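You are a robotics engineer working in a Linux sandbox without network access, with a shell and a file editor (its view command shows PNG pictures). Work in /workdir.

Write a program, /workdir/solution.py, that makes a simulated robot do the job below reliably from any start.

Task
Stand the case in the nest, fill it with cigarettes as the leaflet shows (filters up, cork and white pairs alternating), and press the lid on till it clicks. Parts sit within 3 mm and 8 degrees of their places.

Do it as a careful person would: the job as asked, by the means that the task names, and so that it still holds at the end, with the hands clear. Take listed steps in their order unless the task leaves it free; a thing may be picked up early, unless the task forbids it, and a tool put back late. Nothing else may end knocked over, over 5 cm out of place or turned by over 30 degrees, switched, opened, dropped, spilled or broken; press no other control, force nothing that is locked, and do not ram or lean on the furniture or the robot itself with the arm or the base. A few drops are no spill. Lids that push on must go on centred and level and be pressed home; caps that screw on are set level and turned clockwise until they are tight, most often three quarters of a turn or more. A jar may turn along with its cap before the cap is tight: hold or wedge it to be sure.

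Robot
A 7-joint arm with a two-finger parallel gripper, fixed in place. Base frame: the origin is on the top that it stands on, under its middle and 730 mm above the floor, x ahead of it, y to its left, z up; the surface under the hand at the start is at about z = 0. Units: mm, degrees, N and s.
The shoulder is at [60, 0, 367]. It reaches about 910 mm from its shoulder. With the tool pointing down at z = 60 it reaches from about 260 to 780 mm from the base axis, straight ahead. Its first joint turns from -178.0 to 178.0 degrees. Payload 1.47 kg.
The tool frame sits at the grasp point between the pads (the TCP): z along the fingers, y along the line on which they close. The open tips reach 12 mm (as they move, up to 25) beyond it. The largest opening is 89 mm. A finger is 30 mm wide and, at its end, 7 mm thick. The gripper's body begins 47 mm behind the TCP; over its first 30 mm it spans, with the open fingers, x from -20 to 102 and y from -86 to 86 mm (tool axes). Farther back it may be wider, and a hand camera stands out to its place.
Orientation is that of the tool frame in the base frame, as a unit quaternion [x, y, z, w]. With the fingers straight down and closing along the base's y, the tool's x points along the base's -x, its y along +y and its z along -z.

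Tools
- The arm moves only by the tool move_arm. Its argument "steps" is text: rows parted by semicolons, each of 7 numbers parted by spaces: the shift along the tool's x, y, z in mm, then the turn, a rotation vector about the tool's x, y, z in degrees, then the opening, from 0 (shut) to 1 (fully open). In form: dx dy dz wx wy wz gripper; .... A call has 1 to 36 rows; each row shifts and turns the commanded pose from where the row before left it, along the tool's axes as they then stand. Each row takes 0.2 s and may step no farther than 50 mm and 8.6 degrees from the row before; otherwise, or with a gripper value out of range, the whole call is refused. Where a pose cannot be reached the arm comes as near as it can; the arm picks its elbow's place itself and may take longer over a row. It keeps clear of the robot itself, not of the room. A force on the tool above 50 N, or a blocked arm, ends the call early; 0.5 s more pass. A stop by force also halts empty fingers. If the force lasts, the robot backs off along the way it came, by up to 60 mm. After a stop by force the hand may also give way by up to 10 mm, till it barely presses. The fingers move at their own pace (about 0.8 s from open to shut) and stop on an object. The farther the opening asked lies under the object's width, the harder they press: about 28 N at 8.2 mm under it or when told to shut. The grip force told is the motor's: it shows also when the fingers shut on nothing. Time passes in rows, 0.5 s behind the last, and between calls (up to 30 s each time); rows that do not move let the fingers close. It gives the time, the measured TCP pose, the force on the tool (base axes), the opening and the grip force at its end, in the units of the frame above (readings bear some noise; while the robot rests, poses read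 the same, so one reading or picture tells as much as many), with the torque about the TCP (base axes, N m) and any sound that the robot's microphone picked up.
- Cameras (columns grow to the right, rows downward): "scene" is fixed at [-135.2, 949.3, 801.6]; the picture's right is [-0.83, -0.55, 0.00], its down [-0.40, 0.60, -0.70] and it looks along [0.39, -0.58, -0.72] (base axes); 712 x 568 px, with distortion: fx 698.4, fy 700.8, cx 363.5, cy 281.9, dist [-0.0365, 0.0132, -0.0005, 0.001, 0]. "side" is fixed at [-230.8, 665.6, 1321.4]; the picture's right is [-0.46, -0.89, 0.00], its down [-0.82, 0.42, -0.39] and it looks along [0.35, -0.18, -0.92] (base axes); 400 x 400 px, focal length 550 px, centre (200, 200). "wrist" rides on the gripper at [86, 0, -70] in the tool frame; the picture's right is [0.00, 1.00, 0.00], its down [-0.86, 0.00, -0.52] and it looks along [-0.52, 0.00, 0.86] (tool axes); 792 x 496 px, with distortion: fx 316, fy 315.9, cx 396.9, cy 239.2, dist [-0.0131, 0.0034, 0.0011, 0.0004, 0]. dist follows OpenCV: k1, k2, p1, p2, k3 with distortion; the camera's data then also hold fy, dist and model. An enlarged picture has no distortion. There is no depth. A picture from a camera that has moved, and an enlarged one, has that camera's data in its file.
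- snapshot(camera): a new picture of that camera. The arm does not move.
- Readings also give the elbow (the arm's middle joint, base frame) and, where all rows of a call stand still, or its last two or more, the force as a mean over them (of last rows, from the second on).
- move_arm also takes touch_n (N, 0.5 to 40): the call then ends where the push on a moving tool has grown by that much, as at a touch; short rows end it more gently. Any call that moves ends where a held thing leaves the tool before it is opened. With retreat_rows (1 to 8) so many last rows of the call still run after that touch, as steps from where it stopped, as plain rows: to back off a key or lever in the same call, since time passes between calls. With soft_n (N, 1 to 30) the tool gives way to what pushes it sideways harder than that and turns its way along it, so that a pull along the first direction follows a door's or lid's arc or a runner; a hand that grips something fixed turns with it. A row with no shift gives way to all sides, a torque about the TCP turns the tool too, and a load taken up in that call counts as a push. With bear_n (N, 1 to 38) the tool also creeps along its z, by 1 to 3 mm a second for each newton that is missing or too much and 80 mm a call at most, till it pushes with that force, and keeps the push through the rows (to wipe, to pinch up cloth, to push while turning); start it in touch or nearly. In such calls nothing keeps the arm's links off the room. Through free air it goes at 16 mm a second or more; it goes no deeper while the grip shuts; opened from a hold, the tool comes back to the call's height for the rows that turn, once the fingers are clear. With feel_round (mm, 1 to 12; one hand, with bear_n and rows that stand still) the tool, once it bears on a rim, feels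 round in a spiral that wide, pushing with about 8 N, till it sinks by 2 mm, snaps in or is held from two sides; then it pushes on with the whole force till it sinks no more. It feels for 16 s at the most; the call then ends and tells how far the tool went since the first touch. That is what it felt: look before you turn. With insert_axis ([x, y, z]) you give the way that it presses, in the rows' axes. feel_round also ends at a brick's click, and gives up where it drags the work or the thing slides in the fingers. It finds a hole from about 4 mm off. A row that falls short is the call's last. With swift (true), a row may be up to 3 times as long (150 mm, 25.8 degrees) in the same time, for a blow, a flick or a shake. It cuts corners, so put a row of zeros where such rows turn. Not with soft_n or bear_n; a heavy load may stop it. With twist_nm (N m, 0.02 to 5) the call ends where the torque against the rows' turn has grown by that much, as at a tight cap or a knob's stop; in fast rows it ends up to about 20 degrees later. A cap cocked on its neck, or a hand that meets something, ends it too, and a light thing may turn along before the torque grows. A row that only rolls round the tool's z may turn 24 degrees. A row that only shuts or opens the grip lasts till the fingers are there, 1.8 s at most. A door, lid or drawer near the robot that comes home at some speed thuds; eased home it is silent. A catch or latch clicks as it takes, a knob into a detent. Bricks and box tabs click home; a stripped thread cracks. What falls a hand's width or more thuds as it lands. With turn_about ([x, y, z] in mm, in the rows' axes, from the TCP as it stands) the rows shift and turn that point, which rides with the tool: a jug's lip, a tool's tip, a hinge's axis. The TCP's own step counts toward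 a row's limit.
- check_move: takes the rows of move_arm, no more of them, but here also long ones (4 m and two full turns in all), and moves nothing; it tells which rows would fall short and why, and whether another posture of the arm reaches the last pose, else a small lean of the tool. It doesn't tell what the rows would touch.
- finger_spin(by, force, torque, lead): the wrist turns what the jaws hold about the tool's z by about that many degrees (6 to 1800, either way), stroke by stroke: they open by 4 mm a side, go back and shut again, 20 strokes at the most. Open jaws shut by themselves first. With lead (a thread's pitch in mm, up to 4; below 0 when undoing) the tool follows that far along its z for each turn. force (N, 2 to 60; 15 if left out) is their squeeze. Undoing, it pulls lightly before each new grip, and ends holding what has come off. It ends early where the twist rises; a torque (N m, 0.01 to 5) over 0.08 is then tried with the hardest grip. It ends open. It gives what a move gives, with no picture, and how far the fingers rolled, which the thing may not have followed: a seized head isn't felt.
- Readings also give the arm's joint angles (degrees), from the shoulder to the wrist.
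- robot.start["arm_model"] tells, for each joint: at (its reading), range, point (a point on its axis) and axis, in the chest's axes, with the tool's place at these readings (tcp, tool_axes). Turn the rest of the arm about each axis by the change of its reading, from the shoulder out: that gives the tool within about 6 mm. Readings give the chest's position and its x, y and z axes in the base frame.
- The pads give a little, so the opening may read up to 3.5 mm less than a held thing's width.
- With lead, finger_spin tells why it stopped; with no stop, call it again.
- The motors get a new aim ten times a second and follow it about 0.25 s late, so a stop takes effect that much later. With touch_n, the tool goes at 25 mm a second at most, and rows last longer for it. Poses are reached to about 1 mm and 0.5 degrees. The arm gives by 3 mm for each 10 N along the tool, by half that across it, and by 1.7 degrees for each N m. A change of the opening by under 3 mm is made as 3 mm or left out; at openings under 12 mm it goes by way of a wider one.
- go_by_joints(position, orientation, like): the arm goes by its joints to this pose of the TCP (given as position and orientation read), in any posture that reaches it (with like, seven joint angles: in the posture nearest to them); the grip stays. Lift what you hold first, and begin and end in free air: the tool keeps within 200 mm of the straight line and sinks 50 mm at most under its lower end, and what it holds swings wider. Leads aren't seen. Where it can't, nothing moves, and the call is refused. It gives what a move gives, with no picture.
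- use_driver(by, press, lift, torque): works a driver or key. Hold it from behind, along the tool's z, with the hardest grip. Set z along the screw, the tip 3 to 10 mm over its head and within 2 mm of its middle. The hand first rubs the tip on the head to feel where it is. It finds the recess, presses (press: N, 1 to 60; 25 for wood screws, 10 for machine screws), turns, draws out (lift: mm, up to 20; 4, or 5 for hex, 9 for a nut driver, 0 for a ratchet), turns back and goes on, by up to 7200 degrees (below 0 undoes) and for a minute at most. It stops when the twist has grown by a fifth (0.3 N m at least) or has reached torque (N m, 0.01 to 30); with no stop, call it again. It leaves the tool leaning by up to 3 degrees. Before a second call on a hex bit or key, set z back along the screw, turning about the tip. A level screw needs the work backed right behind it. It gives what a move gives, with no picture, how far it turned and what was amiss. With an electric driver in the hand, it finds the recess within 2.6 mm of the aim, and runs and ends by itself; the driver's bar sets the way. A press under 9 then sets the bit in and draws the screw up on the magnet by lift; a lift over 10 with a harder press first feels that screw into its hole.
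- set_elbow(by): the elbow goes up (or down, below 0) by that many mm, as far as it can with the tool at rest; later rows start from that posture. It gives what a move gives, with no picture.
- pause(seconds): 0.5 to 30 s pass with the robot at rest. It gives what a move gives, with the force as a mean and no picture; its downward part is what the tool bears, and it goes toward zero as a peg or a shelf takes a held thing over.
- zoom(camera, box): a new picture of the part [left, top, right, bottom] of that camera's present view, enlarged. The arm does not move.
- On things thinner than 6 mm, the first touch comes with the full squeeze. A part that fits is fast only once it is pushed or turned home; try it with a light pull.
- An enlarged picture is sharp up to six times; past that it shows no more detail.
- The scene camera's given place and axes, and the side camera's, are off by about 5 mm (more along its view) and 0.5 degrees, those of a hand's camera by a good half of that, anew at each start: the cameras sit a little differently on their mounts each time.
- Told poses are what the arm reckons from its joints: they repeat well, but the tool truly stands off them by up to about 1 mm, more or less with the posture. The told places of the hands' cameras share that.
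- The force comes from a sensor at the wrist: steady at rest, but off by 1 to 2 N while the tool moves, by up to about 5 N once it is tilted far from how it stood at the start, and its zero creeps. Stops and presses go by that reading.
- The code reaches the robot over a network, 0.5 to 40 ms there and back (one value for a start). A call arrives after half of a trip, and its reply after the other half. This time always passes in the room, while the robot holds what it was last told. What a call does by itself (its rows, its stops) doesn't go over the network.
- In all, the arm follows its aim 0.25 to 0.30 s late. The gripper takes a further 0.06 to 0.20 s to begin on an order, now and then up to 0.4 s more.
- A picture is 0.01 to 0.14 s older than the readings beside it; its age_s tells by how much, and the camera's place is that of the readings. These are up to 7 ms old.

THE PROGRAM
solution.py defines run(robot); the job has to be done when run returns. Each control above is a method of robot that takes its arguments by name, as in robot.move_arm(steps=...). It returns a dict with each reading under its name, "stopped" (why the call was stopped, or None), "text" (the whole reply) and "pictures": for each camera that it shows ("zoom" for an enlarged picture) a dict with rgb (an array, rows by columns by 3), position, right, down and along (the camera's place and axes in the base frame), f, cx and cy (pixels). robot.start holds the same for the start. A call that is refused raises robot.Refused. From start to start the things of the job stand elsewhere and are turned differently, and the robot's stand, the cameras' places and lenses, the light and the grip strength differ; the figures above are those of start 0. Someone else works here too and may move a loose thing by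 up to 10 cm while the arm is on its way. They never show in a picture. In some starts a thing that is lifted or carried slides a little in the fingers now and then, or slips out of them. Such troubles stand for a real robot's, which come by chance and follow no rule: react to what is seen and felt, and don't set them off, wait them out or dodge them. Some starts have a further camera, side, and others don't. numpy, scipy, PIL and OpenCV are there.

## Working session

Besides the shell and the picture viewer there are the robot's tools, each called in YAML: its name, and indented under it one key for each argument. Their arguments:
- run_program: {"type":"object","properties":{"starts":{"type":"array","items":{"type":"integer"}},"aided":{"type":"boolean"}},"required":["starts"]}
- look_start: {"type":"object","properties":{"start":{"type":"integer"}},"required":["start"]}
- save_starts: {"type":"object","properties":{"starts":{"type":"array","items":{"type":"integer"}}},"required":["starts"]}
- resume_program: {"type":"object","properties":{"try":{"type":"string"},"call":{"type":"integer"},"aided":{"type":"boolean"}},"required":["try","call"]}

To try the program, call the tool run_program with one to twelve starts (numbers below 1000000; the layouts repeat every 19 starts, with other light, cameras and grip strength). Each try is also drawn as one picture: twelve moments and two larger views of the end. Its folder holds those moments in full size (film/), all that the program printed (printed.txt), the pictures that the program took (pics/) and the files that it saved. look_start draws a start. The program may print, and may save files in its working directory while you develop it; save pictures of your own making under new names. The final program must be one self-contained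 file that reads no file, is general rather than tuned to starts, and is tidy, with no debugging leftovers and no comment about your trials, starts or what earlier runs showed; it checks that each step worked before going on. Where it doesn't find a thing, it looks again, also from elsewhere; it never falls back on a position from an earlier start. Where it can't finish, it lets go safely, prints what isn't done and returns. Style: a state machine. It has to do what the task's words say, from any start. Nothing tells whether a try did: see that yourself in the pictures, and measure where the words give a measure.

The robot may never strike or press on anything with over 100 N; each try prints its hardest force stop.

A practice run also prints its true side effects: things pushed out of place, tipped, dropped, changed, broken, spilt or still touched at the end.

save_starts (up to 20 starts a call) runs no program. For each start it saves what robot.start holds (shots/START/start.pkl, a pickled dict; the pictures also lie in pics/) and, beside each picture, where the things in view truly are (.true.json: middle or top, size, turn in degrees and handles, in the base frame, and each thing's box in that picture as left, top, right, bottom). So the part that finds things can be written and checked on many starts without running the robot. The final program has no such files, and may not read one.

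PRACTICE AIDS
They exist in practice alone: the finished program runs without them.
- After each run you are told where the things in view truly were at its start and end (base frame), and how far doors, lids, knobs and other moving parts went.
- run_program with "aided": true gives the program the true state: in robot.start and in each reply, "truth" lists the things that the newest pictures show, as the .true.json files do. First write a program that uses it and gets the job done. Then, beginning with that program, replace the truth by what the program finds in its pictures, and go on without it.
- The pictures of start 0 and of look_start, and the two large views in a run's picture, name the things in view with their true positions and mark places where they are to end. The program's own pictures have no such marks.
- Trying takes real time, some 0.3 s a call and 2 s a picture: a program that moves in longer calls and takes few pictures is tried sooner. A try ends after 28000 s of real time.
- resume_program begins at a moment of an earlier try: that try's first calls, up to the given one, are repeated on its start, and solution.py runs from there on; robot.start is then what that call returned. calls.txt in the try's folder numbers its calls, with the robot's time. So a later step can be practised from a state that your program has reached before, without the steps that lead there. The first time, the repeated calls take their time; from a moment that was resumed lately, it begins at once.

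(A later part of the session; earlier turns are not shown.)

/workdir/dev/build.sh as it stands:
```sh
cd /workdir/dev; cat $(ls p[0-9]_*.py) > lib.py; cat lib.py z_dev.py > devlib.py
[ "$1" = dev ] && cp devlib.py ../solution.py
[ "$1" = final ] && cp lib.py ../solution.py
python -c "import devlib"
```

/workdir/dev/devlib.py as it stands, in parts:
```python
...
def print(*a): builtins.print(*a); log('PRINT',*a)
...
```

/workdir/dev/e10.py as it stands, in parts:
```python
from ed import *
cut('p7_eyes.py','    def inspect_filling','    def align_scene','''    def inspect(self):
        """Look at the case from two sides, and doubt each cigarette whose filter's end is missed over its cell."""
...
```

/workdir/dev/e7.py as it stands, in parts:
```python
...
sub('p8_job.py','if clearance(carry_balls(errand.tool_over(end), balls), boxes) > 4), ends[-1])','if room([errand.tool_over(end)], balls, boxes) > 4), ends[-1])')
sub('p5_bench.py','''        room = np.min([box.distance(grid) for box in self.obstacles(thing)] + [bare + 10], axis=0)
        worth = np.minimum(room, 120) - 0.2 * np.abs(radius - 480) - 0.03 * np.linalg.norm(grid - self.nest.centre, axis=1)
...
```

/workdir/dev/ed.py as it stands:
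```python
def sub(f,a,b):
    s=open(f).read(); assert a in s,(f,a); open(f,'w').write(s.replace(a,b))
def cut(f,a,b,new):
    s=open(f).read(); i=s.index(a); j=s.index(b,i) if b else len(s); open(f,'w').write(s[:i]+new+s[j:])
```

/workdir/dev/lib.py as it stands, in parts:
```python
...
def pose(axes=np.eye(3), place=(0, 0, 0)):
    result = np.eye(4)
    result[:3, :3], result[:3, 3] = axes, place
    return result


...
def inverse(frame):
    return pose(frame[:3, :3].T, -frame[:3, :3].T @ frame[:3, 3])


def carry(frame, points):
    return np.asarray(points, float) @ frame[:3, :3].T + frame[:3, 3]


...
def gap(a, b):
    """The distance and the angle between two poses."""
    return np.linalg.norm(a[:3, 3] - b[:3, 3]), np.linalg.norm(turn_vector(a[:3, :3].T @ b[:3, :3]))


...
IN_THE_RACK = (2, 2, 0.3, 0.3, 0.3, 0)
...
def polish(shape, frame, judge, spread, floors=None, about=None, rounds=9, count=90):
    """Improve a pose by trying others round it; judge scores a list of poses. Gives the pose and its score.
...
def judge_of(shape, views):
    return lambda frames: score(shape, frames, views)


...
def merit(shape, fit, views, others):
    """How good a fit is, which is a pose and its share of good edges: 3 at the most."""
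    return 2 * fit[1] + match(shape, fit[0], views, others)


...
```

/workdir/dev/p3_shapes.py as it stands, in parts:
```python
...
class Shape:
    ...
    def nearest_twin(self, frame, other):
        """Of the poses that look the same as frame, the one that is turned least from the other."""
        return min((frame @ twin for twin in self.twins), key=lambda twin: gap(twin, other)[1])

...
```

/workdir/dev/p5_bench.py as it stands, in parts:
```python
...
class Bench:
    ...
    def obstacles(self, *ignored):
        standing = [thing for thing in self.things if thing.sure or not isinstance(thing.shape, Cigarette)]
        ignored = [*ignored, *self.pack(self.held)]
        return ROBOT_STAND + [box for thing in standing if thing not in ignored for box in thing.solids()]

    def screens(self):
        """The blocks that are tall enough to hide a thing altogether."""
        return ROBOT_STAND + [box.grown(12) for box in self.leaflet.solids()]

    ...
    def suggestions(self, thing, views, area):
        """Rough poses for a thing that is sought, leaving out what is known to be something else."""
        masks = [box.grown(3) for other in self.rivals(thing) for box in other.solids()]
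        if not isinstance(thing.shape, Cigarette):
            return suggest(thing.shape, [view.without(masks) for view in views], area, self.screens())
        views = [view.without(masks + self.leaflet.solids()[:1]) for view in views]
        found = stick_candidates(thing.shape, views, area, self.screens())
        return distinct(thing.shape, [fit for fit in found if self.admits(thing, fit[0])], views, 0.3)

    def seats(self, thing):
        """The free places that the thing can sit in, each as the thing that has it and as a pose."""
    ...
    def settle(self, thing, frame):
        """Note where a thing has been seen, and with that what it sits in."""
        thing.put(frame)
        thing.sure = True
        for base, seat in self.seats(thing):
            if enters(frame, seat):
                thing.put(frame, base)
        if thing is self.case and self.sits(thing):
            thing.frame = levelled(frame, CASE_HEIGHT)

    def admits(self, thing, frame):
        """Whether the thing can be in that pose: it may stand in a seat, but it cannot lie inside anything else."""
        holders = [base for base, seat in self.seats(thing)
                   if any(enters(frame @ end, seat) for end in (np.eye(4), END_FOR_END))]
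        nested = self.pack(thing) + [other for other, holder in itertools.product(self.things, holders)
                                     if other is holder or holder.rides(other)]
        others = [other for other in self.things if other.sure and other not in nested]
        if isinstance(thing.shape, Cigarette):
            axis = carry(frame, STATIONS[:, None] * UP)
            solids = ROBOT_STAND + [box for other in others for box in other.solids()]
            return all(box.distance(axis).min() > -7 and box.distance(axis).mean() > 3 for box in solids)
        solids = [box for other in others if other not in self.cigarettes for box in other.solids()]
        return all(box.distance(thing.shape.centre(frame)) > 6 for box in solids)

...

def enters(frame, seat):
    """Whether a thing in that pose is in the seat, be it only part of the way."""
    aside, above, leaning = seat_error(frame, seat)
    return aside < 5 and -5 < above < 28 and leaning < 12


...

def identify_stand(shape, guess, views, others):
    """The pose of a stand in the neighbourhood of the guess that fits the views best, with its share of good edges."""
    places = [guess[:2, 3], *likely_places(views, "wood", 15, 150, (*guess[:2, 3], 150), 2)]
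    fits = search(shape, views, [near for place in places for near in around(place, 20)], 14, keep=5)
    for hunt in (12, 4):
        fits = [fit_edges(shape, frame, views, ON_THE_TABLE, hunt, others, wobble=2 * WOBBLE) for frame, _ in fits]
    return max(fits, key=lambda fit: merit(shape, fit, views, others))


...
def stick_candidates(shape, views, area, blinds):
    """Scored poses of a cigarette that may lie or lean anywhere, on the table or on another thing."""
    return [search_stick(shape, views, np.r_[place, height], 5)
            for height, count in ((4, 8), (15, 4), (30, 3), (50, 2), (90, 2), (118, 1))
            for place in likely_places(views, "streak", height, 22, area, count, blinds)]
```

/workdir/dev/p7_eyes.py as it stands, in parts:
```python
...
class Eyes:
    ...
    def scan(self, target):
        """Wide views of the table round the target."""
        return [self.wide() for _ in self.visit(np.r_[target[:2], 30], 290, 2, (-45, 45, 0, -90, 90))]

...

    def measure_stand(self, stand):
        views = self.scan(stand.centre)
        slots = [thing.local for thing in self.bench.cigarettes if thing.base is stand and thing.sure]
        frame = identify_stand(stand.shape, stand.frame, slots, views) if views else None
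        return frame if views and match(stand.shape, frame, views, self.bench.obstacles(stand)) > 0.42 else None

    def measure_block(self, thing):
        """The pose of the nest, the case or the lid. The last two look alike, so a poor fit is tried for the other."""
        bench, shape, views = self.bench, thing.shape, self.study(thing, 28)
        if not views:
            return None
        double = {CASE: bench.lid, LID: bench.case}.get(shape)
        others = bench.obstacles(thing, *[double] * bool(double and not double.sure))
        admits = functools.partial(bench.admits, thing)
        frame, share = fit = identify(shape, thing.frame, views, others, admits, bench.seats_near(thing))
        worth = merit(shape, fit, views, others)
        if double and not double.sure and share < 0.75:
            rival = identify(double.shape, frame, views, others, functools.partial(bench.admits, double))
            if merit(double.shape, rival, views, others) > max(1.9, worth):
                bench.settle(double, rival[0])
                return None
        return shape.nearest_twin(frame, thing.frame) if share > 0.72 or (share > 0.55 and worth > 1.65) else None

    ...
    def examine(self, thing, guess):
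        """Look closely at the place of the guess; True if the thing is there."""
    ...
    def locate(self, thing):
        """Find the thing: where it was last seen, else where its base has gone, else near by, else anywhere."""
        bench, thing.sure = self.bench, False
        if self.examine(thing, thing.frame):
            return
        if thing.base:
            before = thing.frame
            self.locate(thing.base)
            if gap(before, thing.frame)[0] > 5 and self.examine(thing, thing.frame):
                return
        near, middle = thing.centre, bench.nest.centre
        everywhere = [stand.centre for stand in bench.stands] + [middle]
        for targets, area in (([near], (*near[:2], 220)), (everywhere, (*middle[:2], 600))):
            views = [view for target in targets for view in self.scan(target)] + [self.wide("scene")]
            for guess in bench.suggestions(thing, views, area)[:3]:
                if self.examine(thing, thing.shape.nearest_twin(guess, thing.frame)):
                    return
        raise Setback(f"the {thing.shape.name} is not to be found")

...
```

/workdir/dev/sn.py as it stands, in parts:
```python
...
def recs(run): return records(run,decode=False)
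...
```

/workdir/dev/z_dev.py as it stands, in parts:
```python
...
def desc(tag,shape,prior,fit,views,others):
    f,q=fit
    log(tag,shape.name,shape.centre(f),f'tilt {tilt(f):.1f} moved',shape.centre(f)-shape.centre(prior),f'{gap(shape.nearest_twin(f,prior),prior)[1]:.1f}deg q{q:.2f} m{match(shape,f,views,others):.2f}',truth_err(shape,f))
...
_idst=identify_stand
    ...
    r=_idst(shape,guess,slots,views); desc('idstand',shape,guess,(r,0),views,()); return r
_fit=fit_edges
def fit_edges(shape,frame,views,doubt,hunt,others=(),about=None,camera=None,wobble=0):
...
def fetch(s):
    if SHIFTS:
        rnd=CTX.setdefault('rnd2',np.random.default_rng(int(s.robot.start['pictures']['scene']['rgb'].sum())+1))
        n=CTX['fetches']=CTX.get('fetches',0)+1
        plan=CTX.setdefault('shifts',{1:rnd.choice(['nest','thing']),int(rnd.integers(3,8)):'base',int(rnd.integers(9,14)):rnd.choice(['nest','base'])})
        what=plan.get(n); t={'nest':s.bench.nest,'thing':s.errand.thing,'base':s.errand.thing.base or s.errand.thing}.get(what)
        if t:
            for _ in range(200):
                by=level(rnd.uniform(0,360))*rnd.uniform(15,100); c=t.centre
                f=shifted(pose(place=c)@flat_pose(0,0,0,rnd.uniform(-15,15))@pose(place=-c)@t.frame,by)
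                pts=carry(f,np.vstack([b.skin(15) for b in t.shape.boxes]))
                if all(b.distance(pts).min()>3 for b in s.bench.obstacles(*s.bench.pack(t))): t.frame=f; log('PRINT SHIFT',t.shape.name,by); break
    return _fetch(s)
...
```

```bash
cd /workdir/dev; python - <<'E'
from ed import *
cut('p7_eyes.py','    def measure_stand','    def measure_block','''    def measure_stand(self, stand):
        shape, views, others = stand.shape, self.scan(stand.centre), self.bench.obstacles(stand)
        if not views:
            return None
        frame, share = fit = identify_stand(shape, stand.frame, views, others)
        good = share > 0.4 and merit(shape, fit, views, others) > 1.55
        return shape.nearest_twin(frame, stand.frame) if good else None

''')
sub('p7_eyes.py','''        bench, thing.sure = self.bench, False
        if self.examine(thing, thing.frame):
            return
        if thing.base:
            before = thing.frame
            self.locate(thing.base)
            if gap(before, thing.frame)[0] > 5 and self.examine(thing, thing.frame):
                return
''','''        bench, thing.sure = self.bench, False
        racked = thing.base in bench.stands
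        if not racked and self.examine(thing, thing.frame):
            return
        if thing.base:
            before = thing.frame
            self.locate(thing.base)
            if (racked or gap(before, thing.frame)[0] > 5) and self.examine(thing, thing.frame):
                return
''')
sub('p5_bench.py','''        found = stick_candidates(thing.shape, views, area, self.screens())
''','''        found = stick_candidates(thing.shape, views, area, self.screens())
        found += [polish(thing.shape, seat, judge_of(thing.shape, views), IN_THE_RACK) for _, seat in self.seats(thing)]
''')
sub('p5_bench.py','if enters(frame, seat):','if enters(thing.shape, frame, seat):')
sub('p5_bench.py','any(enters(frame @ end, seat)','any(enters(thing.shape, frame @ end, seat)')
sub('p5_bench.py','def enters(frame, seat):','def enters(shape, frame, seat):')
sub('p5_bench.py','above < 28 and leaning < 12','above < 28 and leaning < (6 if isinstance(shape, Cigarette) else 12)')
cut('z_dev.py','def identify_stand','_fit=fit_edges','''def identify_stand(shape,guess,views,others):
    r=_idst(shape,guess,views,others); desc('idstand',shape,guess,r,views,others); return r
''')
E
sh build.sh; grep -B8 -A8 "met something" ../runs/026_start98/log.txt | cut -c1-190; grep -A12 "SHIFT white" ../runs/026_start97/log.txt ../runs/026_start95/log.txt -h| cut -c1-170
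```

```text
[320] incell white cigarette [233.1 360.4  69.3] tilt 0.2 moved [ 0.2 -0.7  0.1] 0.2deg q0.89 m0.98 err [0.1 0.4 1.3] tilt 0
[324]   target case [225.3 373.3  51. ] tilt 0.0 moved [-0.2  0.3 -0.2] 0.0deg q0.89 m0.60 err [0.3 1.3 1. ] tilt 0
[324] inspect 10 0.4s
[328] identify lid [389.7 615.1  28.8] tilt 109.9 moved [6.6 1.8 2.3] 7.2deg q0.80 m0.99 err [2.7 2.1 3.8] tilt 110
[328] choose lid 2 NONE 0.1s
[328] choose lid 36 NONE 0.0s
[328] choose lid 36 w72/88 skew 0 lean 3/23 head -8/26 to [468.4 199.5  18.1] 0.5s
[330] confirm lid [388.1 613.5  26.5] tilt 110.0 moved [-1.6 -1.6 -2.3] 0.1deg q0.83 m1.02 err [1.1 0.5 1.5] tilt 110
[333] PRINT fetch: the fingers met something on their way to the lid
[338] identify lid [388.3 614.3  26.3] tilt 110.1 moved [ 0.2  0.8 -0.2] 0.2deg q0.91 m1.02 err [1.3 1.3 1.3] tilt 110
[338] choose lid 2 NONE 0.0s
[338] choose lid 36 NONE 0.0s
[338] choose lid 36 w72/88 skew 0 lean 2/22 head 172/26 to [511.6 220.5  18.1] 0.5s
[340] confirm lid [386.6 614.6  25.7] tilt 110.4 moved [-1.6  0.3 -0.6] 0.3deg q0.92 m1.02 err [-0.4  1.6  0.7] tilt 110
[343] grip True 71.0
[347]   held(1) lid [491.  210.9  58.4] tilt 85.8 moved [-0.3  0.6  0.5] 4.4deg q0.79 m0.91 err [2.  0.9 1.4] tilt 86
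[349]   REPLY move_arm stopped in row 14: touch [496.7, 212.0, 38.1] | None [0.1, 0.6, 0.2] 71.0
[232] PRINT SHIFT white cigarette [-38.  -80.7   0. ]
[232] choose white cigarette 24 w8/24 skew 0 lean 35/55 head 78/117 to [256.1 467.6  59.5] 0.5s
[234] confirm white cigarette [383.7 187.1   3.3] tilt 90.0 moved [ 0.4  1.  -0.7] 0.1deg q0.34 m-0.05 err [-38.3 -79.9  -0.7] tilt 90
[234] PRINT fetch: the white cigarette is not where it was seen
[239] idstick white cigarette [388.8 192.3  11.3] tilt 83.6 moved [5.4 6.2 7.3] 159.2deg q0.08 m0.31 err [-33.2 -74.7   7.3] tilt 90
[239] idstick white cigarette [411.6 219.7  29.6] tilt 56.6 moved [-0.8  0.7  0.2] 2.7deg q0.38 m0.45 err [-10.4 -47.3  25.6] tilt 90
[244] suggest white cigarette [421. 265.   5.] [477. -25.   7.] [336. -16.  41.] [350.  40.  31.] 4.9s err [-1.1 -1.7  1.5] tilt 90
[248] idstick white cigarette [421.7 266.9   4. ] tilt 90.0 moved [ 0.8  1.5 -1.5] 178.5deg q0.78 m0.94 err [-0.3 -0.1  0. ] tilt 90
[248] idstick white cigarette [421.7 266.9   4. ] tilt 90.0 moved [ 1.3  2.1 -0.7] 178.6deg q0.76 m0.94 err [-0.3 -0.1  0. ] tilt 90
[248] choose white cigarette 24 NONE 0.3s
[248] choose white cigarette 84 NONE 0.3s
[248] choose white cigarette 216 w8/24 skew 0 lean 0/0 head -105/100 to [-28.4 519.3   4.2] 0.7s
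[250] confirm white cigarette [421.7 266.6   4.4] tilt 89.8 moved [ 0.1 -0.2  0.4] 0.2deg q0.99 m0.75 err [-0.3 -0.4  0.4] tilt 90
```

```bash
cd /workdir/dev; python - <<'E'
from sn import *
R=recs('026_start98')
for i in range(329,334):
    n,k,r=R[i]; print(i,n,{a:(b if a!='steps' else (b.count(';')+1,b[-70:])) for a,b in k.items()},r.get('position'),r.get('contact_force'),r.get('joint angles'),r.get('stopped'),(r.get('text') or '')[:0])
print(R[331][2]['text'][:700])
for i in (331,):
    rows=np.array([[float(x) for x in row.split()] for row in R[i][1]['steps'].split(';')]); print(rows[:, :6].sum(0))
E
```

```text
329 move_arm {'steps': (21, '0000 0.0000 0.9955; -1.3087 0.1435 28.8265 0.0000 0.0000 0.0000 0.9955')} [385.6, 615.3, 101.8] [-0.3, 0.2, 0.3] [62.7, 62.3, -0.1, 58.6, -2.3, 58.5, 71.7] None 
330 zoom {'camera': 'wrist', 'box': [272, 165, 522, 322]} None None None None 
331 move_arm {'steps': (11, '0.0000 0.0000 0.9955; 0.0000 0.0000 5.0000 0.0000 0.0000 0.0000 0.9955'), 'touch_n': 5} [385.3, 611.8, 44.8] [-0.6, 0.3, 0.3] [62.7, 67.9, -0.2, 57.9, -2.3, 53.6, 72.3] None 
332 move_arm {'steps': (1, '0.0000 0.0000 0.0000 0.0000 0.0000 0.0000 0.9955')} [385.4, 611.7, 44.8] [-0.5, 0.3, 0.4] [62.7, 67.9, -0.2, 58.0, -2.3, 53.5, 72.3] None 
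333 move_arm {'steps': (3, '0000 0.0000 0.9955; 0.0000 0.0000 -18.3333 0.0000 0.0000 0.0000 0.9955')} [383.4, 612.1, 100.0] [0.1, 0.0, 0.1] [62.8, 61.3, -0.2, 60.8, -2.2, 57.4, 72.2] None 
clock: 540.4
position: [385.3, 611.8, 44.8]
orientation: [0.997, -0.072, 0.018, 0.002]
contact_force: [-0.6, 0.3, 0.3]
moment: [-0.07, -0.08, 0.0]
width: 88.1
gripper_force: 0.0
joint angles: [62.7, 67.9, -0.2, 57.9, -2.3, 53.6, 72.3]
elbow: [193.9, 259.0, 428.0]
joints allow a turn about the tool's z of: [120.0, -260.0]
chest position: [0.1, 0.1, 366.9]
chest axes: [[1.0, 0.0, 0.0], [0.0, 1.0, 0.0], [0.0, 0.0, 1.0]]
[-1.1  1.8 53.8  0.1  0.1  0.1]
```

```bash
cd /workdir/dev; python - <<'E'
from sn import *
for run in ('026_start98','026_start97','025_start81'):
  R=recs(run); T=lambda r:pose(Rotation.from_quat(r['orientation']).as_matrix(),r['position'])
  p=R[0][2]['pictures']['wrist']; C=lambda p:np.array(p['position'])
  m=carry(inverse(T(R[0][2])),C(p)); D=[]
  for i,(n,k,r) in enumerate(R):
    if r.get('position'): last=T(r)
    if n=='zoom' and k['camera']=='wrist': D.append((np.linalg.norm(C(r['pictures']['zoom'])-carry(last,m)),i))
  print(run,np.percentile([d for d,_ in D],[50,90]),[(round(d,1),i) for d,i in sorted(D)[-5:]])
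R=recs('026_start98'); print(R[329][1]['steps'][-420:]); print([ (r['clock'],r['position']) for n,k,r in R[324:334] if r.get('position')])
E
```

```text
026_start98 [1.  1.2] [(np.float64(1.2), 24), (np.float64(1.3), 294), (np.float64(1.3), 227), (np.float64(1.4), 47), (np.float64(1.4), 54)]
026_start97 [0.7 1. ] [(np.float64(1.0), 63), (np.float64(1.0), 78), (np.float64(1.1), 41), (np.float64(1.1), 307), (np.float64(1.2), 362)]
025_start81 [1.3 1.5] [(np.float64(1.6), 265), (np.float64(1.6), 230), (np.float64(1.6), 196), (np.float64(1.8), 139), (np.float64(2.0), 285)]
91 -1.1325 -0.0096 -0.0742 0.1131 7.0793 0.9955; 0.1057 -1.1554 -0.0109 -0.0595 0.1215 7.0793 0.9955; -0.0395 -1.1602 -0.0121 -0.0437 0.1280 7.0793 0.9955; -0.1843 -1.1468 -0.0133 -0.0273 0.1325 7.0793 0.9955; -0.3263 -1.1154 -0.0145 -0.0105 0.1349 7.0793 0.9955; -1.3087 0.1435 28.8265 -0.0000 0.0000 -0.0000 0.9955; -1.3087 0.1435 28.8265 0.0000 0.0000 0.0000 0.9955; -1.3087 0.1435 28.8265 0.0000 0.0000 0.0000 0.9955
[(525.6, [363.8, 610.3, 153.0]), (529.5, [391.2, 596.2, 155.3]), (536.6, [385.6, 615.3, 101.8]), (540.4, [385.3, 611.8, 44.8]), (541.1, [385.4, 611.7, 44.8]), (542.5, [383.4, 612.1, 100.0])]
```

```bash
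cd /workdir/dev; sed -i "s/int(rnd.integers(9,14)):rnd.choice(\['nest','base'\])/int(rnd.integers(9,13)):'base'/" z_dev.py; sh build.sh dev; awk 'length>120{print FILENAME":"FNR": "$0}' p[0-9]_*.py
```

```text
(no output)
```

run_program:
  starts: [100,97,103,104,105,106,107,108]
  aided: true

```text
start 100: the program ran to its end; ended at 584 s after 361 calls; force stops 0; side effects: none; picture: runs/027_start100/film.png
truly, at the start (base frame, mm): packing nest middle [504.0, 165.0, 18.0], turned -13.0 degrees; cigarette case middle [365.0, -145.0, 18.0], turned 17.0 degrees; cork-tipped cigarette middle [672.0, 413.0, 61.0], turned 42.0 degrees; cork-tipped cigarette middle [631.0, 377.0, 61.0], turned 42.0 degrees; cork-tipped cigarette middle [590.0, 340.0, 61.0], turned 42.0 degrees; cork-tipped cigarette middle [725.0, 353.0, 61.0], turned 42.0 degrees; cork-tipped cigarette middle [684.0, 317.0, 61.0], turned 42.0 degrees; cork-tipped cigarette middle [643.0, 281.0, 61.0], turned 42.0 degrees; white-tipped cigarette middle [424.0, 41.0, 61.0], turned 38.0 degrees; white-tipped cigarette middle [384.0, 11.0, 61.0], turned 38.0 degrees; white-tipped cigarette middle [345.0, -20.0, 61.0], turned 38.0 degrees; white-tipped cigarette middle [305.0, -50.0, 61.0], turned 38.0 degrees; case lid middle [344.0, 54.0, 29.0], turned -107.0 degrees; white tip stand middle [340.0, 27.0, 23.0], turned -142.0 degrees; case leaflet middle [701.0, -5.0, 133.0], turned -136.0 degrees; cork tip stand middle [658.0, 347.0, 23.0], turned -138.0 degrees
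truly, at the end (base frame, mm): packing nest middle [504.0, 165.0, 18.0], turned -13.0 degrees; cigarette case middle [504.0, 164.0, 50.0], turned 167.0 degrees; cork-tipped cigarette middle [479.0, 163.0, 68.0], turned 31.0 degrees; cork-tipped cigarette middle [503.0, 157.0, 68.0], turned 35.0 degrees; cork-tipped cigarette middle [527.0, 152.0, 68.0], turned 32.0 degrees; cork-tipped cigarette middle [482.0, 176.0, 68.0], turned 32.0 degrees; cork-tipped cigarette middle [506.0, 169.0, 68.0], turned 38.0 degrees; white-tipped cigarette middle [490.0, 160.0, 68.0], turned 47.0 degrees; white-tipped cigarette middle [518.0, 167.0, 68.0], turned 62.0 degrees; white-tipped cigarette middle [515.0, 155.0, 68.0], turned 92.0 degrees; case lid middle [504.0, 164.0, 98.0], turned -13.0 degrees; case leaflet middle [701.0, -5.0, 133.0], turned -136.0 degrees; white tip stand middle [340.0, 27.0, 23.0], turned -142.0 degrees; cork tip stand middle [658.0, 347.0, 23.0], turned -138.0 degrees
fetch: the case is not where it was seen
fetch: the cork cigarette is not where it was seen
Done: the case is filled and shut.
calls 362 cpu 93 mem 287

start 97: the program ran to its end; ended at 527 s after 345 calls; force stops 0; side effects: none; picture: runs/027_start97/film.png
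truly, at the start (base frame, mm): packing nest middle [456.0, 121.0, 18.0], turned -79.0 degrees; cigarette case middle [279.0, -61.0, 47.0], turned -157.0 degrees; cork-tipped cigarette middle [675.0, 357.0, 61.0], turned 45.0 degrees; cork-tipped cigarette middle [636.0, 318.0, 61.0], turned 45.0 degrees; cork-tipped cigarette middle [597.0, 279.0, 61.0], turned 45.0 degrees; cork-tipped cigarette middle [732.0, 301.0, 61.0], turned 45.0 degrees; cork-tipped cigarette middle [693.0, 262.0, 61.0], turned 45.0 degrees; cork-tipped cigarette middle [654.0, 223.0, 61.0], turned 45.0 degrees; white-tipped cigarette middle [410.0, -21.0, 61.0], turned 45.0 degrees; white-tipped cigarette middle [375.0, -57.0, 61.0], turned 45.0 degrees; white-tipped cigarette middle [339.0, -92.0, 61.0], turned 45.0 degrees; white-tipped cigarette middle [304.0, -127.0, 61.0], turned 45.0 degrees; case lid middle [396.0, -136.0, 24.0], turned 19.0 degrees; white tip stand middle [329.0, -46.0, 23.0], turned -135.0 degrees; case leaflet middle [705.0, -70.0, 133.0], turned -132.0 degrees; filter flannel middle [228.0, -302.0, 20.0], its own corners [[216.0, -297.0, 1.0], [112.0, -309.0, 10.0], [132.0, -331.0, 41.0], [358.0, -346.0, 1.0]], 26% lying open
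truly, at the end (base frame, mm): packing nest middle [456.0, 121.0, 18.0], turned -79.0 degrees; cigarette case middle [456.0, 121.0, 50.0], turned 101.0 degrees; cork-tipped cigarette middle [455.0, 95.0, 68.0], turned 20.0 degrees; cork-tipped cigarette middle [450.0, 120.0, 68.0], turned 26.0 degrees; cork-tipped cigarette middle [444.0, 144.0, 68.0], turned 41.0 degrees; cork-tipped cigarette middle [467.0, 98.0, 68.0], turned 26.0 degrees; cork-tipped cigarette middle [462.0, 123.0, 68.0], turned 41.0 degrees; cork-tipped cigarette middle [457.0, 147.0, 68.0], turned 57.0 degrees; white-tipped cigarette middle [464.0, 110.0, 68.0], turned 56.0 degrees; white-tipped cigarette middle [452.0, 108.0, 68.0], turned 71.0 degrees; white-tipped cigarette middle [459.0, 134.0, 68.0], turned 86.0 degrees; white-tipped cigarette middle [447.0, 131.0, 68.0], turned 100.0 degrees; case lid middle [456.0, 121.0, 98.0], turned -79.0 degrees; white tip stand middle [329.0, -46.0, 23.0], turned -135.0 degrees; case leaflet middle [705.0, -70.0, 133.0], turned -132.0 degrees; cork tip stand middle [664.0, 290.0, 23.0], turned -135.0 degrees
fetch: the case is not where it was seen
fetch: the cork cigarette is not where it was seen
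fetch: the white cigarette is not where it was seen
Done: the case is filled and shut.
calls 346 cpu 86 mem 260

start 103: the program ran to its end; ended at 687 s after 423 calls; force stops 0; side effects: none; picture: runs/027_start103/film.png
truly, at the start (base frame, mm): packing nest middle [483.0, 139.0, 18.0], turned -62.0 degrees; cigarette case middle [485.0, -108.0, 18.0], turned 72.0 degrees; cork-tipped cigarette middle [673.0, 349.0, 61.0], turned 44.0 degrees; cork-tipped cigarette middle [633.0, 310.0, 61.0], turned 44.0 degrees; cork-tipped cigarette middle [593.0, 272.0, 61.0], turned 44.0 degrees; cork-tipped cigarette middle [728.0, 291.0, 61.0], turned 44.0 degrees; cork-tipped cigarette middle [689.0, 253.0, 61.0], turned 44.0 degrees; cork-tipped cigarette middle [649.0, 215.0, 61.0], turned 44.0 degrees; white-tipped cigarette middle [406.0, -37.0, 61.0], turned 48.0 degrees; white-tipped cigarette middle [372.0, -74.0, 61.0], turned 48.0 degrees; white-tipped cigarette middle [339.0, -111.0, 61.0], turned 48.0 degrees; white-tipped cigarette middle [305.0, -148.0, 61.0], turned 48.0 degrees; case lid middle [392.0, 30.0, 27.0], turned -102.0 degrees; filter flannel middle [228.0, -302.0, 20.0], its own corners [[216.0, -297.0, 1.0], [112.0, -309.0, 10.0], [132.0, -331.0, 41.0], [358.0, -346.0, 1.0]], 26% lying open; white tip stand middle [326.0, -66.0, 23.0], turned -132.0 degrees; case leaflet middle [734.0, -43.0, 133.0], turned -135.0 degrees
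truly, at the end (base frame, mm): packing nest middle [483.0, 139.0, 18.0], turned -62.0 degrees; cigarette case middle [483.0, 140.0, 50.0], turned 117.0 degrees; cork-tipped cigarette middle [467.0, 160.0, 68.0], turned 46.0 degrees; cork-tipped cigarette middle [478.0, 137.0, 68.0], turned 28.0 degrees; cork-tipped cigarette middle [488.0, 115.0, 68.0], turned 28.0 degrees; cork-tipped cigarette middle [477.0, 165.0, 68.0], turned 53.0 degrees; cork-tipped cigarette middle [489.0, 143.0, 68.0], turned 41.0 degrees; cork-tipped cigarette middle [500.0, 120.0, 68.0], turned 40.0 degrees; white-tipped cigarette middle [484.0, 153.0, 68.0], turned 72.0 degrees; white-tipped cigarette middle [472.0, 148.0, 68.0], turned 72.0 degrees; white-tipped cigarette middle [494.0, 131.0, 68.0], turned 87.0 degrees; white-tipped cigarette middle [483.0, 126.0, 68.0], turned 88.0 degrees; case lid middle [483.0, 140.0, 98.0], turned 117.0 degrees; case leaflet middle [734.0, -43.0, 133.0], turned -135.0 degrees; white tip stand middle [326.0, -66.0, 23.0], turned -132.0 degrees; cork tip stand middle [661.0, 282.0, 23.0], turned -136.0 degrees
deliver: the nest is not where it was seen
recover: the arm was stopped on its way
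recover: the arm was stopped on its way
fetch: the case is not where it was seen
deliver: the case cannot be made out in the fingers
fetch: the cork cigarette is not where it was seen
Done: the case is filled and shut.
calls 424 cpu 112 mem 267

start 104: the program ran to its end; ended at 524 s after 343 calls; force stops 0; side effects: none; picture: runs/027_start104/film.png
truly, at the start (base frame, mm): packing nest middle [517.0, 99.0, 18.0], turned 31.0 degrees; cigarette case middle [241.0, -16.0, 43.0], turned 106.0 degrees; cork-tipped cigarette middle [675.0, 357.0, 61.0], turned 45.0 degrees; cork-tipped cigarette middle [636.0, 318.0, 61.0], turned 45.0 degrees; cork-tipped cigarette middle [597.0, 279.0, 61.0], turned 45.0 degrees; cork-tipped cigarette middle [732.0, 301.0, 61.0], turned 45.0 degrees; cork-tipped cigarette middle [693.0, 262.0, 61.0], turned 45.0 degrees; cork-tipped cigarette middle [654.0, 223.0, 61.0], turned 45.0 degrees; white-tipped cigarette middle [422.0, -28.0, 61.0], turned 47.0 degrees; white-tipped cigarette middle [388.0, -65.0, 61.0], turned 47.0 degrees; white-tipped cigarette middle [354.0, -101.0, 61.0], turned 47.0 degrees; white-tipped cigarette middle [321.0, -138.0, 61.0], turned 47.0 degrees; case lid middle [365.0, 46.0, 29.0], turned 50.0 degrees; cork tip stand middle [665.0, 290.0, 23.0], turned -135.0 degrees; white tip stand middle [342.0, -56.0, 23.0], turned -133.0 degrees
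truly, at the end (base frame, mm): packing nest middle [517.0, 99.0, 18.0], turned 31.0 degrees; cigarette case middle [518.0, 99.0, 50.0], turned 31.0 degrees; cork-tipped cigarette middle [536.0, 117.0, 68.0], turned 17.0 degrees; cork-tipped cigarette middle [514.0, 105.0, 68.0], turned 31.0 degrees; cork-tipped cigarette middle [493.0, 92.0, 68.0], turned 31.0 degrees; cork-tipped cigarette middle [543.0, 107.0, 68.0], turned 31.0 degrees; cork-tipped cigarette middle [520.0, 94.0, 68.0], turned 31.0 degrees; cork-tipped cigarette middle [499.0, 81.0, 68.0], turned 45.0 degrees; white-tipped cigarette middle [531.0, 101.0, 68.0], turned 46.0 degrees; case lid middle [518.0, 99.0, 98.0], turned 31.0 degrees; case leaflet middle [710.0, -40.0, 133.0], turned -138.0 degrees; white tip stand middle [342.0, -56.0, 23.0], turned -133.0 degrees; cork tip stand middle [665.0, 290.0, 23.0], turned -135.0 degrees
fetch: the case is not where it was seen
fetch: the cork cigarette is not where it was seen
fetch: the white cigarette is not where it was seen
Done: the case is filled and shut.
calls 344 cpu 87 mem 261

start 105: the program ran to its end; ended at 522 s after 358 calls; force stops 0; side effects: none; picture: runs/027_start105/film.png
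truly, at the start (base frame, mm): packing nest middle [521.0, 146.0, 18.0], turned 45.0 degrees; cigarette case middle [432.0, -18.0, 36.0], turned 47.0 degrees; cork-tipped cigarette middle [658.0, 394.0, 61.0], turned 38.0 degrees; cork-tipped cigarette middle [614.0, 360.0, 61.0], turned 38.0 degrees; cork-tipped cigarette middle [571.0, 327.0, 61.0], turned 38.0 degrees; cork-tipped cigarette middle [707.0, 331.0, 61.0], turned 38.0 degrees; cork-tipped cigarette middle [663.0, 297.0, 61.0], turned 38.0 degrees; cork-tipped cigarette middle [620.0, 263.0, 61.0], turned 38.0 degrees; white-tipped cigarette middle [406.0, 45.0, 61.0], turned 41.0 degrees; white-tipped cigarette middle [369.0, 12.0, 61.0], turned 41.0 degrees; white-tipped cigarette middle [331.0, -21.0, 61.0], turned 41.0 degrees; white-tipped cigarette middle [294.0, -54.0, 61.0], turned 41.0 degrees; case lid middle [314.0, 141.0, 26.0], turned 130.0 degrees; white tip stand middle [324.0, 25.0, 23.0], turned -139.0 degrees; case leaflet middle [671.0, -9.0, 133.0], turned -135.0 degrees; cork tip stand middle [639.0, 329.0, 23.0], turned -142.0 degrees
truly, at the end (base frame, mm): packing nest middle [521.0, 146.0, 18.0], turned 45.0 degrees; cigarette case middle [522.0, 146.0, 50.0], turned 45.0 degrees; cork-tipped cigarette middle [534.0, 167.0, 68.0], turned 16.0 degrees; white-tipped cigarette middle [517.0, 132.0, 68.0], turned 46.0 degrees; white-tipped cigarette middle [509.0, 141.0, 68.0], turned 60.0 degrees; white-tipped cigarette middle [535.0, 149.0, 68.0], turned 90.0 degrees; white-tipped cigarette middle [526.0, 158.0, 68.0], turned 66.0 degrees; case lid middle [522.0, 145.0, 99.0], turned 45.0 degrees; case leaflet middle [671.0, -9.0, 133.0], turned -135.0 degrees; cork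 tip stand middle [639.0, 329.0, 23.0], turned -142.0 degrees; white tip stand middle [324.0, 25.0, 23.0], turned -139.0 degrees
fetch: the case is not where it was seen
fetch: the cork cigarette is not where it was seen
fetch: the white cigarette is not where it was seen
Done: the case is filled and shut.
calls 359 cpu 89 mem 258

start 106: the program ran to its end; ended at 976 s after 555 calls; force stops 0; side effects: none; picture: runs/027_start106/film.png
truly, at the start (base frame, mm): packing nest middle [508.0, 178.0, 18.0], turned -48.0 degrees; cigarette case middle [326.0, 78.0, 47.0], turned -148.0 degrees; cork-tipped cigarette middle [665.0, 420.0, 61.0], turned 47.0 degrees; cork-tipped cigarette middle [628.0, 379.0, 61.0], turned 47.0 degrees; cork-tipped cigarette middle [591.0, 339.0, 61.0], turned 47.0 degrees; cork-tipped cigarette middle [724.0, 365.0, 61.0], turned 47.0 degrees; cork-tipped cigarette middle [687.0, 325.0, 61.0], turned 47.0 degrees; cork-tipped cigarette middle [650.0, 285.0, 61.0], turned 47.0 degrees; white-tipped cigarette middle [404.0, 46.0, 61.0], turned 48.0 degrees; white-tipped cigarette middle [371.0, 9.0, 61.0], turned 48.0 degrees; white-tipped cigarette middle [337.0, -28.0, 61.0], turned 48.0 degrees; white-tipped cigarette middle [304.0, -65.0, 61.0], turned 48.0 degrees; case lid middle [398.0, -70.0, 24.0], turned 13.0 degrees; cork tip stand middle [658.0, 352.0, 23.0], turned -133.0 degrees; white tip stand middle [324.0, 17.0, 23.0], turned -132.0 degrees
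truly, at the end (base frame, mm): packing nest middle [508.0, 178.0, 18.0], turned -48.0 degrees; cigarette case middle [508.0, 178.0, 50.0], turned 131.0 degrees; white-tipped cigarette middle [504.0, 192.0, 68.0], turned -26.0 degrees; white-tipped cigarette middle [494.0, 184.0, 68.0], turned 72.0 degrees; white-tipped cigarette middle [520.0, 173.0, 68.0], turned 87.0 degrees; white-tipped cigarette middle [511.0, 165.0, 68.0], turned 87.0 degrees; case lid middle [508.0, 178.0, 98.0], turned -49.0 degrees; case leaflet middle [731.0, 37.0, 133.0], turned -136.0 degrees; white tip stand middle [324.0, 17.0, 23.0], turned -132.0 degrees; cork tip stand middle [657.0, 352.0, 23.0], turned -133.0 degrees
deliver: the nest is not where it was seen
fetch: the cork cigarette is not where it was seen
fetch: the white cigarette is not where it was seen
fill: the white cigarette is not to be found
fill: the white cigarette is not to be found
fill: the white cigarette is not to be found
fill: the white cigarette is not to be found
Done: the case is filled and shut.
calls 556 cpu 216 mem 261

start 107: the program ran to its end; ended at 799 s after 518 calls; force stops 0; side effects: none; picture: runs/027_start107/film.png
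truly, at the start (base frame, mm): packing nest middle [468.0, -265.0, 18.0], turned 59.0 degrees; cigarette case middle [168.0, -358.0, 18.0], turned -35.0 degrees; cork-tipped cigarette middle [780.0, -175.0, 61.0], turned 0.0 degrees; cork-tipped cigarette middle [725.0, -175.0, 61.0], turned 0.0 degrees; cork-tipped cigarette middle [670.0, -175.0, 61.0], turned 0.0 degrees; cork-tipped cigarette middle [780.0, -255.0, 61.0], turned 0.0 degrees; cork-tipped cigarette middle [725.0, -255.0, 61.0], turned 0.0 degrees; cork-tipped cigarette middle [670.0, -255.0, 61.0], turned 0.0 degrees; white-tipped cigarette middle [320.0, -255.0, 61.0], turned -2.0 degrees; white-tipped cigarette middle [270.0, -253.0, 61.0], turned -2.0 degrees; white-tipped cigarette middle [220.0, -252.0, 61.0], turned -2.0 degrees; white-tipped cigarette middle [170.0, -250.0, 61.0], turned -2.0 degrees; case lid middle [310.0, -316.0, 24.0], turned 165.0 degrees; white tip stand middle [246.0, -213.0, 23.0], turned 178.0 degrees; case leaflet middle [512.0, -499.0, 133.0], turned 177.0 degrees; filter flannel middle [-3.0, -325.0, 20.0], its own corners [[-8.0, -313.0, 1.0], [-90.0, -248.0, 10.0], [-91.0, -278.0, 41.0], [59.0, -448.0, 1.0]], 26% lying open
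truly, at the end (base frame, mm): packing nest middle [468.0, -265.0, 18.0], turned 59.0 degrees; cigarette case middle [469.0, -264.0, 50.0], turned -121.0 degrees; cork-tipped cigarette middle [450.0, -283.0, 68.0], turned -17.0 degrees; cork-tipped cigarette middle [464.0, -261.0, 68.0], turned -106.0 degrees; cork-tipped cigarette middle [476.0, -239.0, 68.0], turned -16.0 degrees; cork-tipped cigarette middle [461.0, -289.0, 68.0], turned 16.0 degrees; cork-tipped cigarette middle [475.0, -268.0, 68.0], turned -16.0 degrees; cork-tipped cigarette middle [487.0, -245.0, 68.0], turned -16.0 degrees; white-tipped cigarette middle [468.0, -278.0, 68.0], turned 13.0 degrees; white-tipped cigarette middle [457.0, -272.0, 68.0], turned 13.0 degrees; white-tipped cigarette middle [481.0, -257.0, 68.0], turned 31.0 degrees; white-tipped cigarette middle [470.0, -251.0, 68.0], turned 31.0 degrees; case lid middle [469.0, -264.0, 98.0], turned -121.0 degrees; case leaflet middle [512.0, -499.0, 133.0], turned 177.0 degrees; white tip stand middle [246.0, -212.0, 23.0], turned 178.0 degrees; cork tip stand middle [725.0, -215.0, 23.0], turned 180.0 degrees
deliver: the nest is not where it was seen
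recover: the thing slipped out of the fingers
deliver: the case does not go in
deliver: the thing slipped out of the fingers
fetch: the fingers missed the cork cigarette
fetch: the cork cigarette is not where it was seen
fetch: the cork cigarette is not where it was seen
deliver: the thing slipped out of the fingers
deliver: the case is not where it was seen
deliver: the case is not where it was seen
deliver: the case is not where it was seen
Done: the case is filled and shut.
calls 519 cpu 118 mem 250

start 108: the program ran to its end; ended at 528 s after 346 calls; force stops 0; side effects: none; picture: runs/027_start108/film.png
truly, at the start (base frame, mm): packing nest middle [227.0, 472.0, 18.0], turned 25.0 degrees; cigarette case middle [378.0, 184.0, 43.0], turned -12.0 degrees; cork-tipped cigarette middle [225.0, 730.0, 61.0], turned 90.0 degrees; cork-tipped cigarette middle [225.0, 675.0, 61.0], turned 90.0 degrees; cork-tipped cigarette middle [225.0, 620.0, 61.0], turned 90.0 degrees; cork-tipped cigarette middle [305.0, 730.0, 61.0], turned 90.0 degrees; cork-tipped cigarette middle [305.0, 675.0, 61.0], turned 90.0 degrees; cork-tipped cigarette middle [305.0, 620.0, 61.0], turned 90.0 degrees; white-tipped cigarette middle [301.0, 263.0, 61.0], turned 98.0 degrees; white-tipped cigarette middle [308.0, 214.0, 61.0], turned 98.0 degrees; white-tipped cigarette middle [316.0, 164.0, 61.0], turned 98.0 degrees; white-tipped cigarette middle [323.0, 115.0, 61.0], turned 98.0 degrees; case lid middle [378.0, 281.0, 23.0], turned -156.0 degrees; cork tip stand middle [265.0, 675.0, 23.0], turned -90.0 degrees; white tip stand middle [272.0, 183.0, 23.0], turned -82.0 degrees
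truly, at the end (base frame, mm): packing nest middle [227.0, 472.0, 18.0], turned 25.0 degrees; cigarette case middle [228.0, 473.0, 50.0], turned 25.0 degrees; white-tipped cigarette middle [241.0, 472.0, 68.0], turned 105.0 degrees; white-tipped cigarette middle [213.0, 473.0, 68.0], turned 132.0 degrees; white-tipped cigarette middle [219.0, 461.0, 68.0], turned 144.0 degrees; case lid middle [228.0, 473.0, 98.0], turned 25.0 degrees; cork tip stand middle [266.0, 675.0, 23.0], turned -90.0 degrees; case leaflet middle [532.0, 523.0, 133.0], turned -91.0 degrees; white tip stand middle [272.0, 183.0, 23.0], turned -82.0 degrees
deliver: the nest is not where it was seen
fetch: the cork cigarette is not where it was seen
fetch: the white cigarette is not where it was seen
Done: the case is filled and shut.
calls 347 cpu 82 mem 260
```

```bash
cd /workdir; cat dev/chk.py | head -30; cd dev; python chk.py 027; cd ..; awk '/SHIFT nest/{p=1} p' runs/027_start103/log.txt | cut -c1-200 | head -34
```

```text
"""end state from the recorded truth of aided runs: python chk.py 022"""
import sys,glob,numpy as np
from rp import records
for d in sorted(glob.glob(f'/workdir/runs/{sys.argv[1]}*'),key=lambda d:int(d.split('start')[-1].split('_')[0])):
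    run=d.split('/')[-1]; R=records(run,decode=False); T=[]
    for _,_,r in R:
        t=r.get('truth')
        if t is not None: T.append([x for x in (t['things'] if isinstance(t,dict) else t) if 'centre' in x])
    if not T: continue
    first,last={},{}
    for t in T:
        for x in t: first.setdefault(x['name'],x); last[x['name']]=x
    c=last['cigarette case']; a=np.radians(c['yaw']); cells={}
    for t in T:
        cs=[x for x in t if x['name']=='cigarette case']
        if not cs: continue
        for x in t:
            if 'tipped' in x['name']:
                p=np.array(x['centre'])-cs[0]['centre']; u,v=p[0]*np.cos(a)+p[1]*np.sin(a),-p[0]*np.sin(a)+p[1]*np.cos(a)
                if abs(u)<32 and abs(v)<13 and abs(p[2]-18)<3: cells[round(u/12.6),int(np.sign(v))]=x['name'][0]+('!' if x['tilt']>20 else '')
    moved={n:round(float(np.linalg.norm(np.subtract(first[n]['centre'],last[n]['centre'])))) for n in first if 'tipped' not in n and n not in('cigarette case','case lid')}
    print(run,''.join(cells.get((i,j),'-') for j in(-1,1) for i in range(-2,3)),'lid',last['case lid']['centre'][2],last['case lid']['tilt'],{k:v for k,v in moved.items() if v>2})
027_start97 cwcwccwcwc lid 98.0 0 {}
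027_start100 cwcwccwcwc lid 98.0 0 {}
027_start103 cwcwccwcwc lid 98.0 0 {}
027_start104 cwcwccwcwc lid 98.0 0 {}
027_start105 cwcwccwcwc lid 99.0 0 {}
027_start106 cwcwccwcwc lid 98.0 0 {}
027_start107 cwcwccwcwc lid 98.0 0 {}
027_start108 cwcwccwcwc lid 98.0 0 {}
[49] PRINT SHIFT nest [ 58.2 -18.8   0. ]
[49] choose case 2 NONE 0.4s
[49] choose case 36 NONE 0.2s
[49] choose case 36 w72/88 skew 0 lean 15/15 head -17/-33 to [ 429.8 -240.4   18.1] 0.3s
[51] confirm case [ 484.2 -106.2   17.5] tilt 91.6 moved [-1.7  0.8 -1.3] 1.6deg q0.77 m0.98 err [-0.8  1.8 -0.5] tilt 90
[54] grip True 70.7
[58]   held(1) case [ 461.2 -260.4   58.7] tilt 88.7 moved [ 1.6 -0.4  1.2] 1.3deg q0.90 m0.85 err [0.2 0.6 0.7] tilt 88
[60]   REPLY move_arm stopped in row 14: touch [450.2, -253.1, 36.8] | None [0.9, -0.1, 0.2] 70.7
[61] lowered case [ 430.2 -239.5   18.9] [ 0.6 -0.1  0. ]
[67] identify case [ 460.4 -258.5   18.1] tilt 90.0 moved [ 0.1  0.7 -0.8] 0.2deg q0.78 m0.92 err [0.4 1.5 0.1] tilt 90
[67] choose case 2 w72/88 skew 0 lean 37/53 head -33/30 to [542.  120.8  14. ] 1.0s
[69] confirm case [ 460.5 -259.5   17.9] tilt 90.3 moved [ 0.1 -1.  -0.2] 0.4deg q0.96 m0.88 err [ 0.5  0.5 -0.1] tilt 90
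[72] grip True 70.7
[76]   target nest [544.9 124.   18.3] tilt 0.0 moved [2.9 3.2 0.2] 1.2deg q0.32 m0.20 err [ 61.9 -15.    0.3] tilt 0
[77]   scene nest q0.28
[77] PRINT deliver: the nest is not where it was seen
[79]   REPLY move_arm stopped in row 16: the arm was blocked (arm near the robot's body) [462.7, 103.1, 245.5] | None [2.4, 0.3, -1.4] 70.7
[80] PRINT recover: the arm was stopped on its way
[83] PRINT recover: the arm was stopped on its way
[86]   REPLY move_arm stopped in row 11: touch [453.8, 100.0, 101.9] | None [0.8, 0.9, -0.6] 70.7
[91] untwist [ 13.8 -36.3   0.3 147.6   0.3  40.5  -0.2]
[95] identify nest [483.4 139.7  18.1] tilt 0.0 moved [-58.6  18.8   0. ] 2.0deg q0.91 m0.84 err [0.4 0.7 0.1] tilt 0
[99] identify case [449.3  75.8  42.4] tilt 90.6 moved [-19.2 -26.  -38.9] 108.9deg q0.29 m0.42 err [ 4.3  1.8 -1.6] tilt 68
[104] suggest case [445.  74.  32.] [477. 113.  38.] [471.  82.  40.] [429.  49.  47.] 1.9s err [ -0.2   0.3 -11.7] tilt 68
[108] identify case [445.1  74.6  44.6] tilt 67.9 moved [ 0.3  0.3 12.3] 26.6deg q0.86 m0.94 err [0.1 0.6 0.6] tilt 68
[108] PRINT SHIFT case [ 34.2 -82.9   0. ]
[108] choose case 2 w72/88 skew 0 lean 23/45 head -130/28 to [483.4 139.7  14.1] 2.0s
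[110] confirm case [468.2  49.   48.9] tilt 65.6 moved [-11.1  57.3   4.2] 2.5deg q-0.14 m-0.46 err [ 23.2 -25.    4.9] tilt 68
[110] PRINT fetch: the case is not where it was seen
[115] identify case [457.5  87.5  37.4] tilt 90.4 moved [-21.8  95.8  -7.2] 118.6deg q0.33 m0.57 err [12.5 13.5 -6.6] tilt 68
[120] suggest case [446.  78.  33.] [475. 103.  21.] [469.  87.  45.] [425.  43.  45.] 2.0s err [  0.7   3.6 -10.6] tilt 68
[124] identify case [441.9  72.9  35.9] tilt 70.7 moved [-3.8 -4.7  2.5] 26.9deg q0.67 m0.92 err [-3.1 -1.1 -8.1] tilt 68
[124] choose case 2 w72/88 skew 0 lean 26/45 head 44/28 to [483.4 139.7  14.1] 1.2s
[126] confirm case [442.4  74.3  35. ] tilt 73.0 moved [ 0.5  1.4 -0.9] 2.5deg q0.59 m0.91 err [-2.6  0.3 -9. ] tilt 68
```

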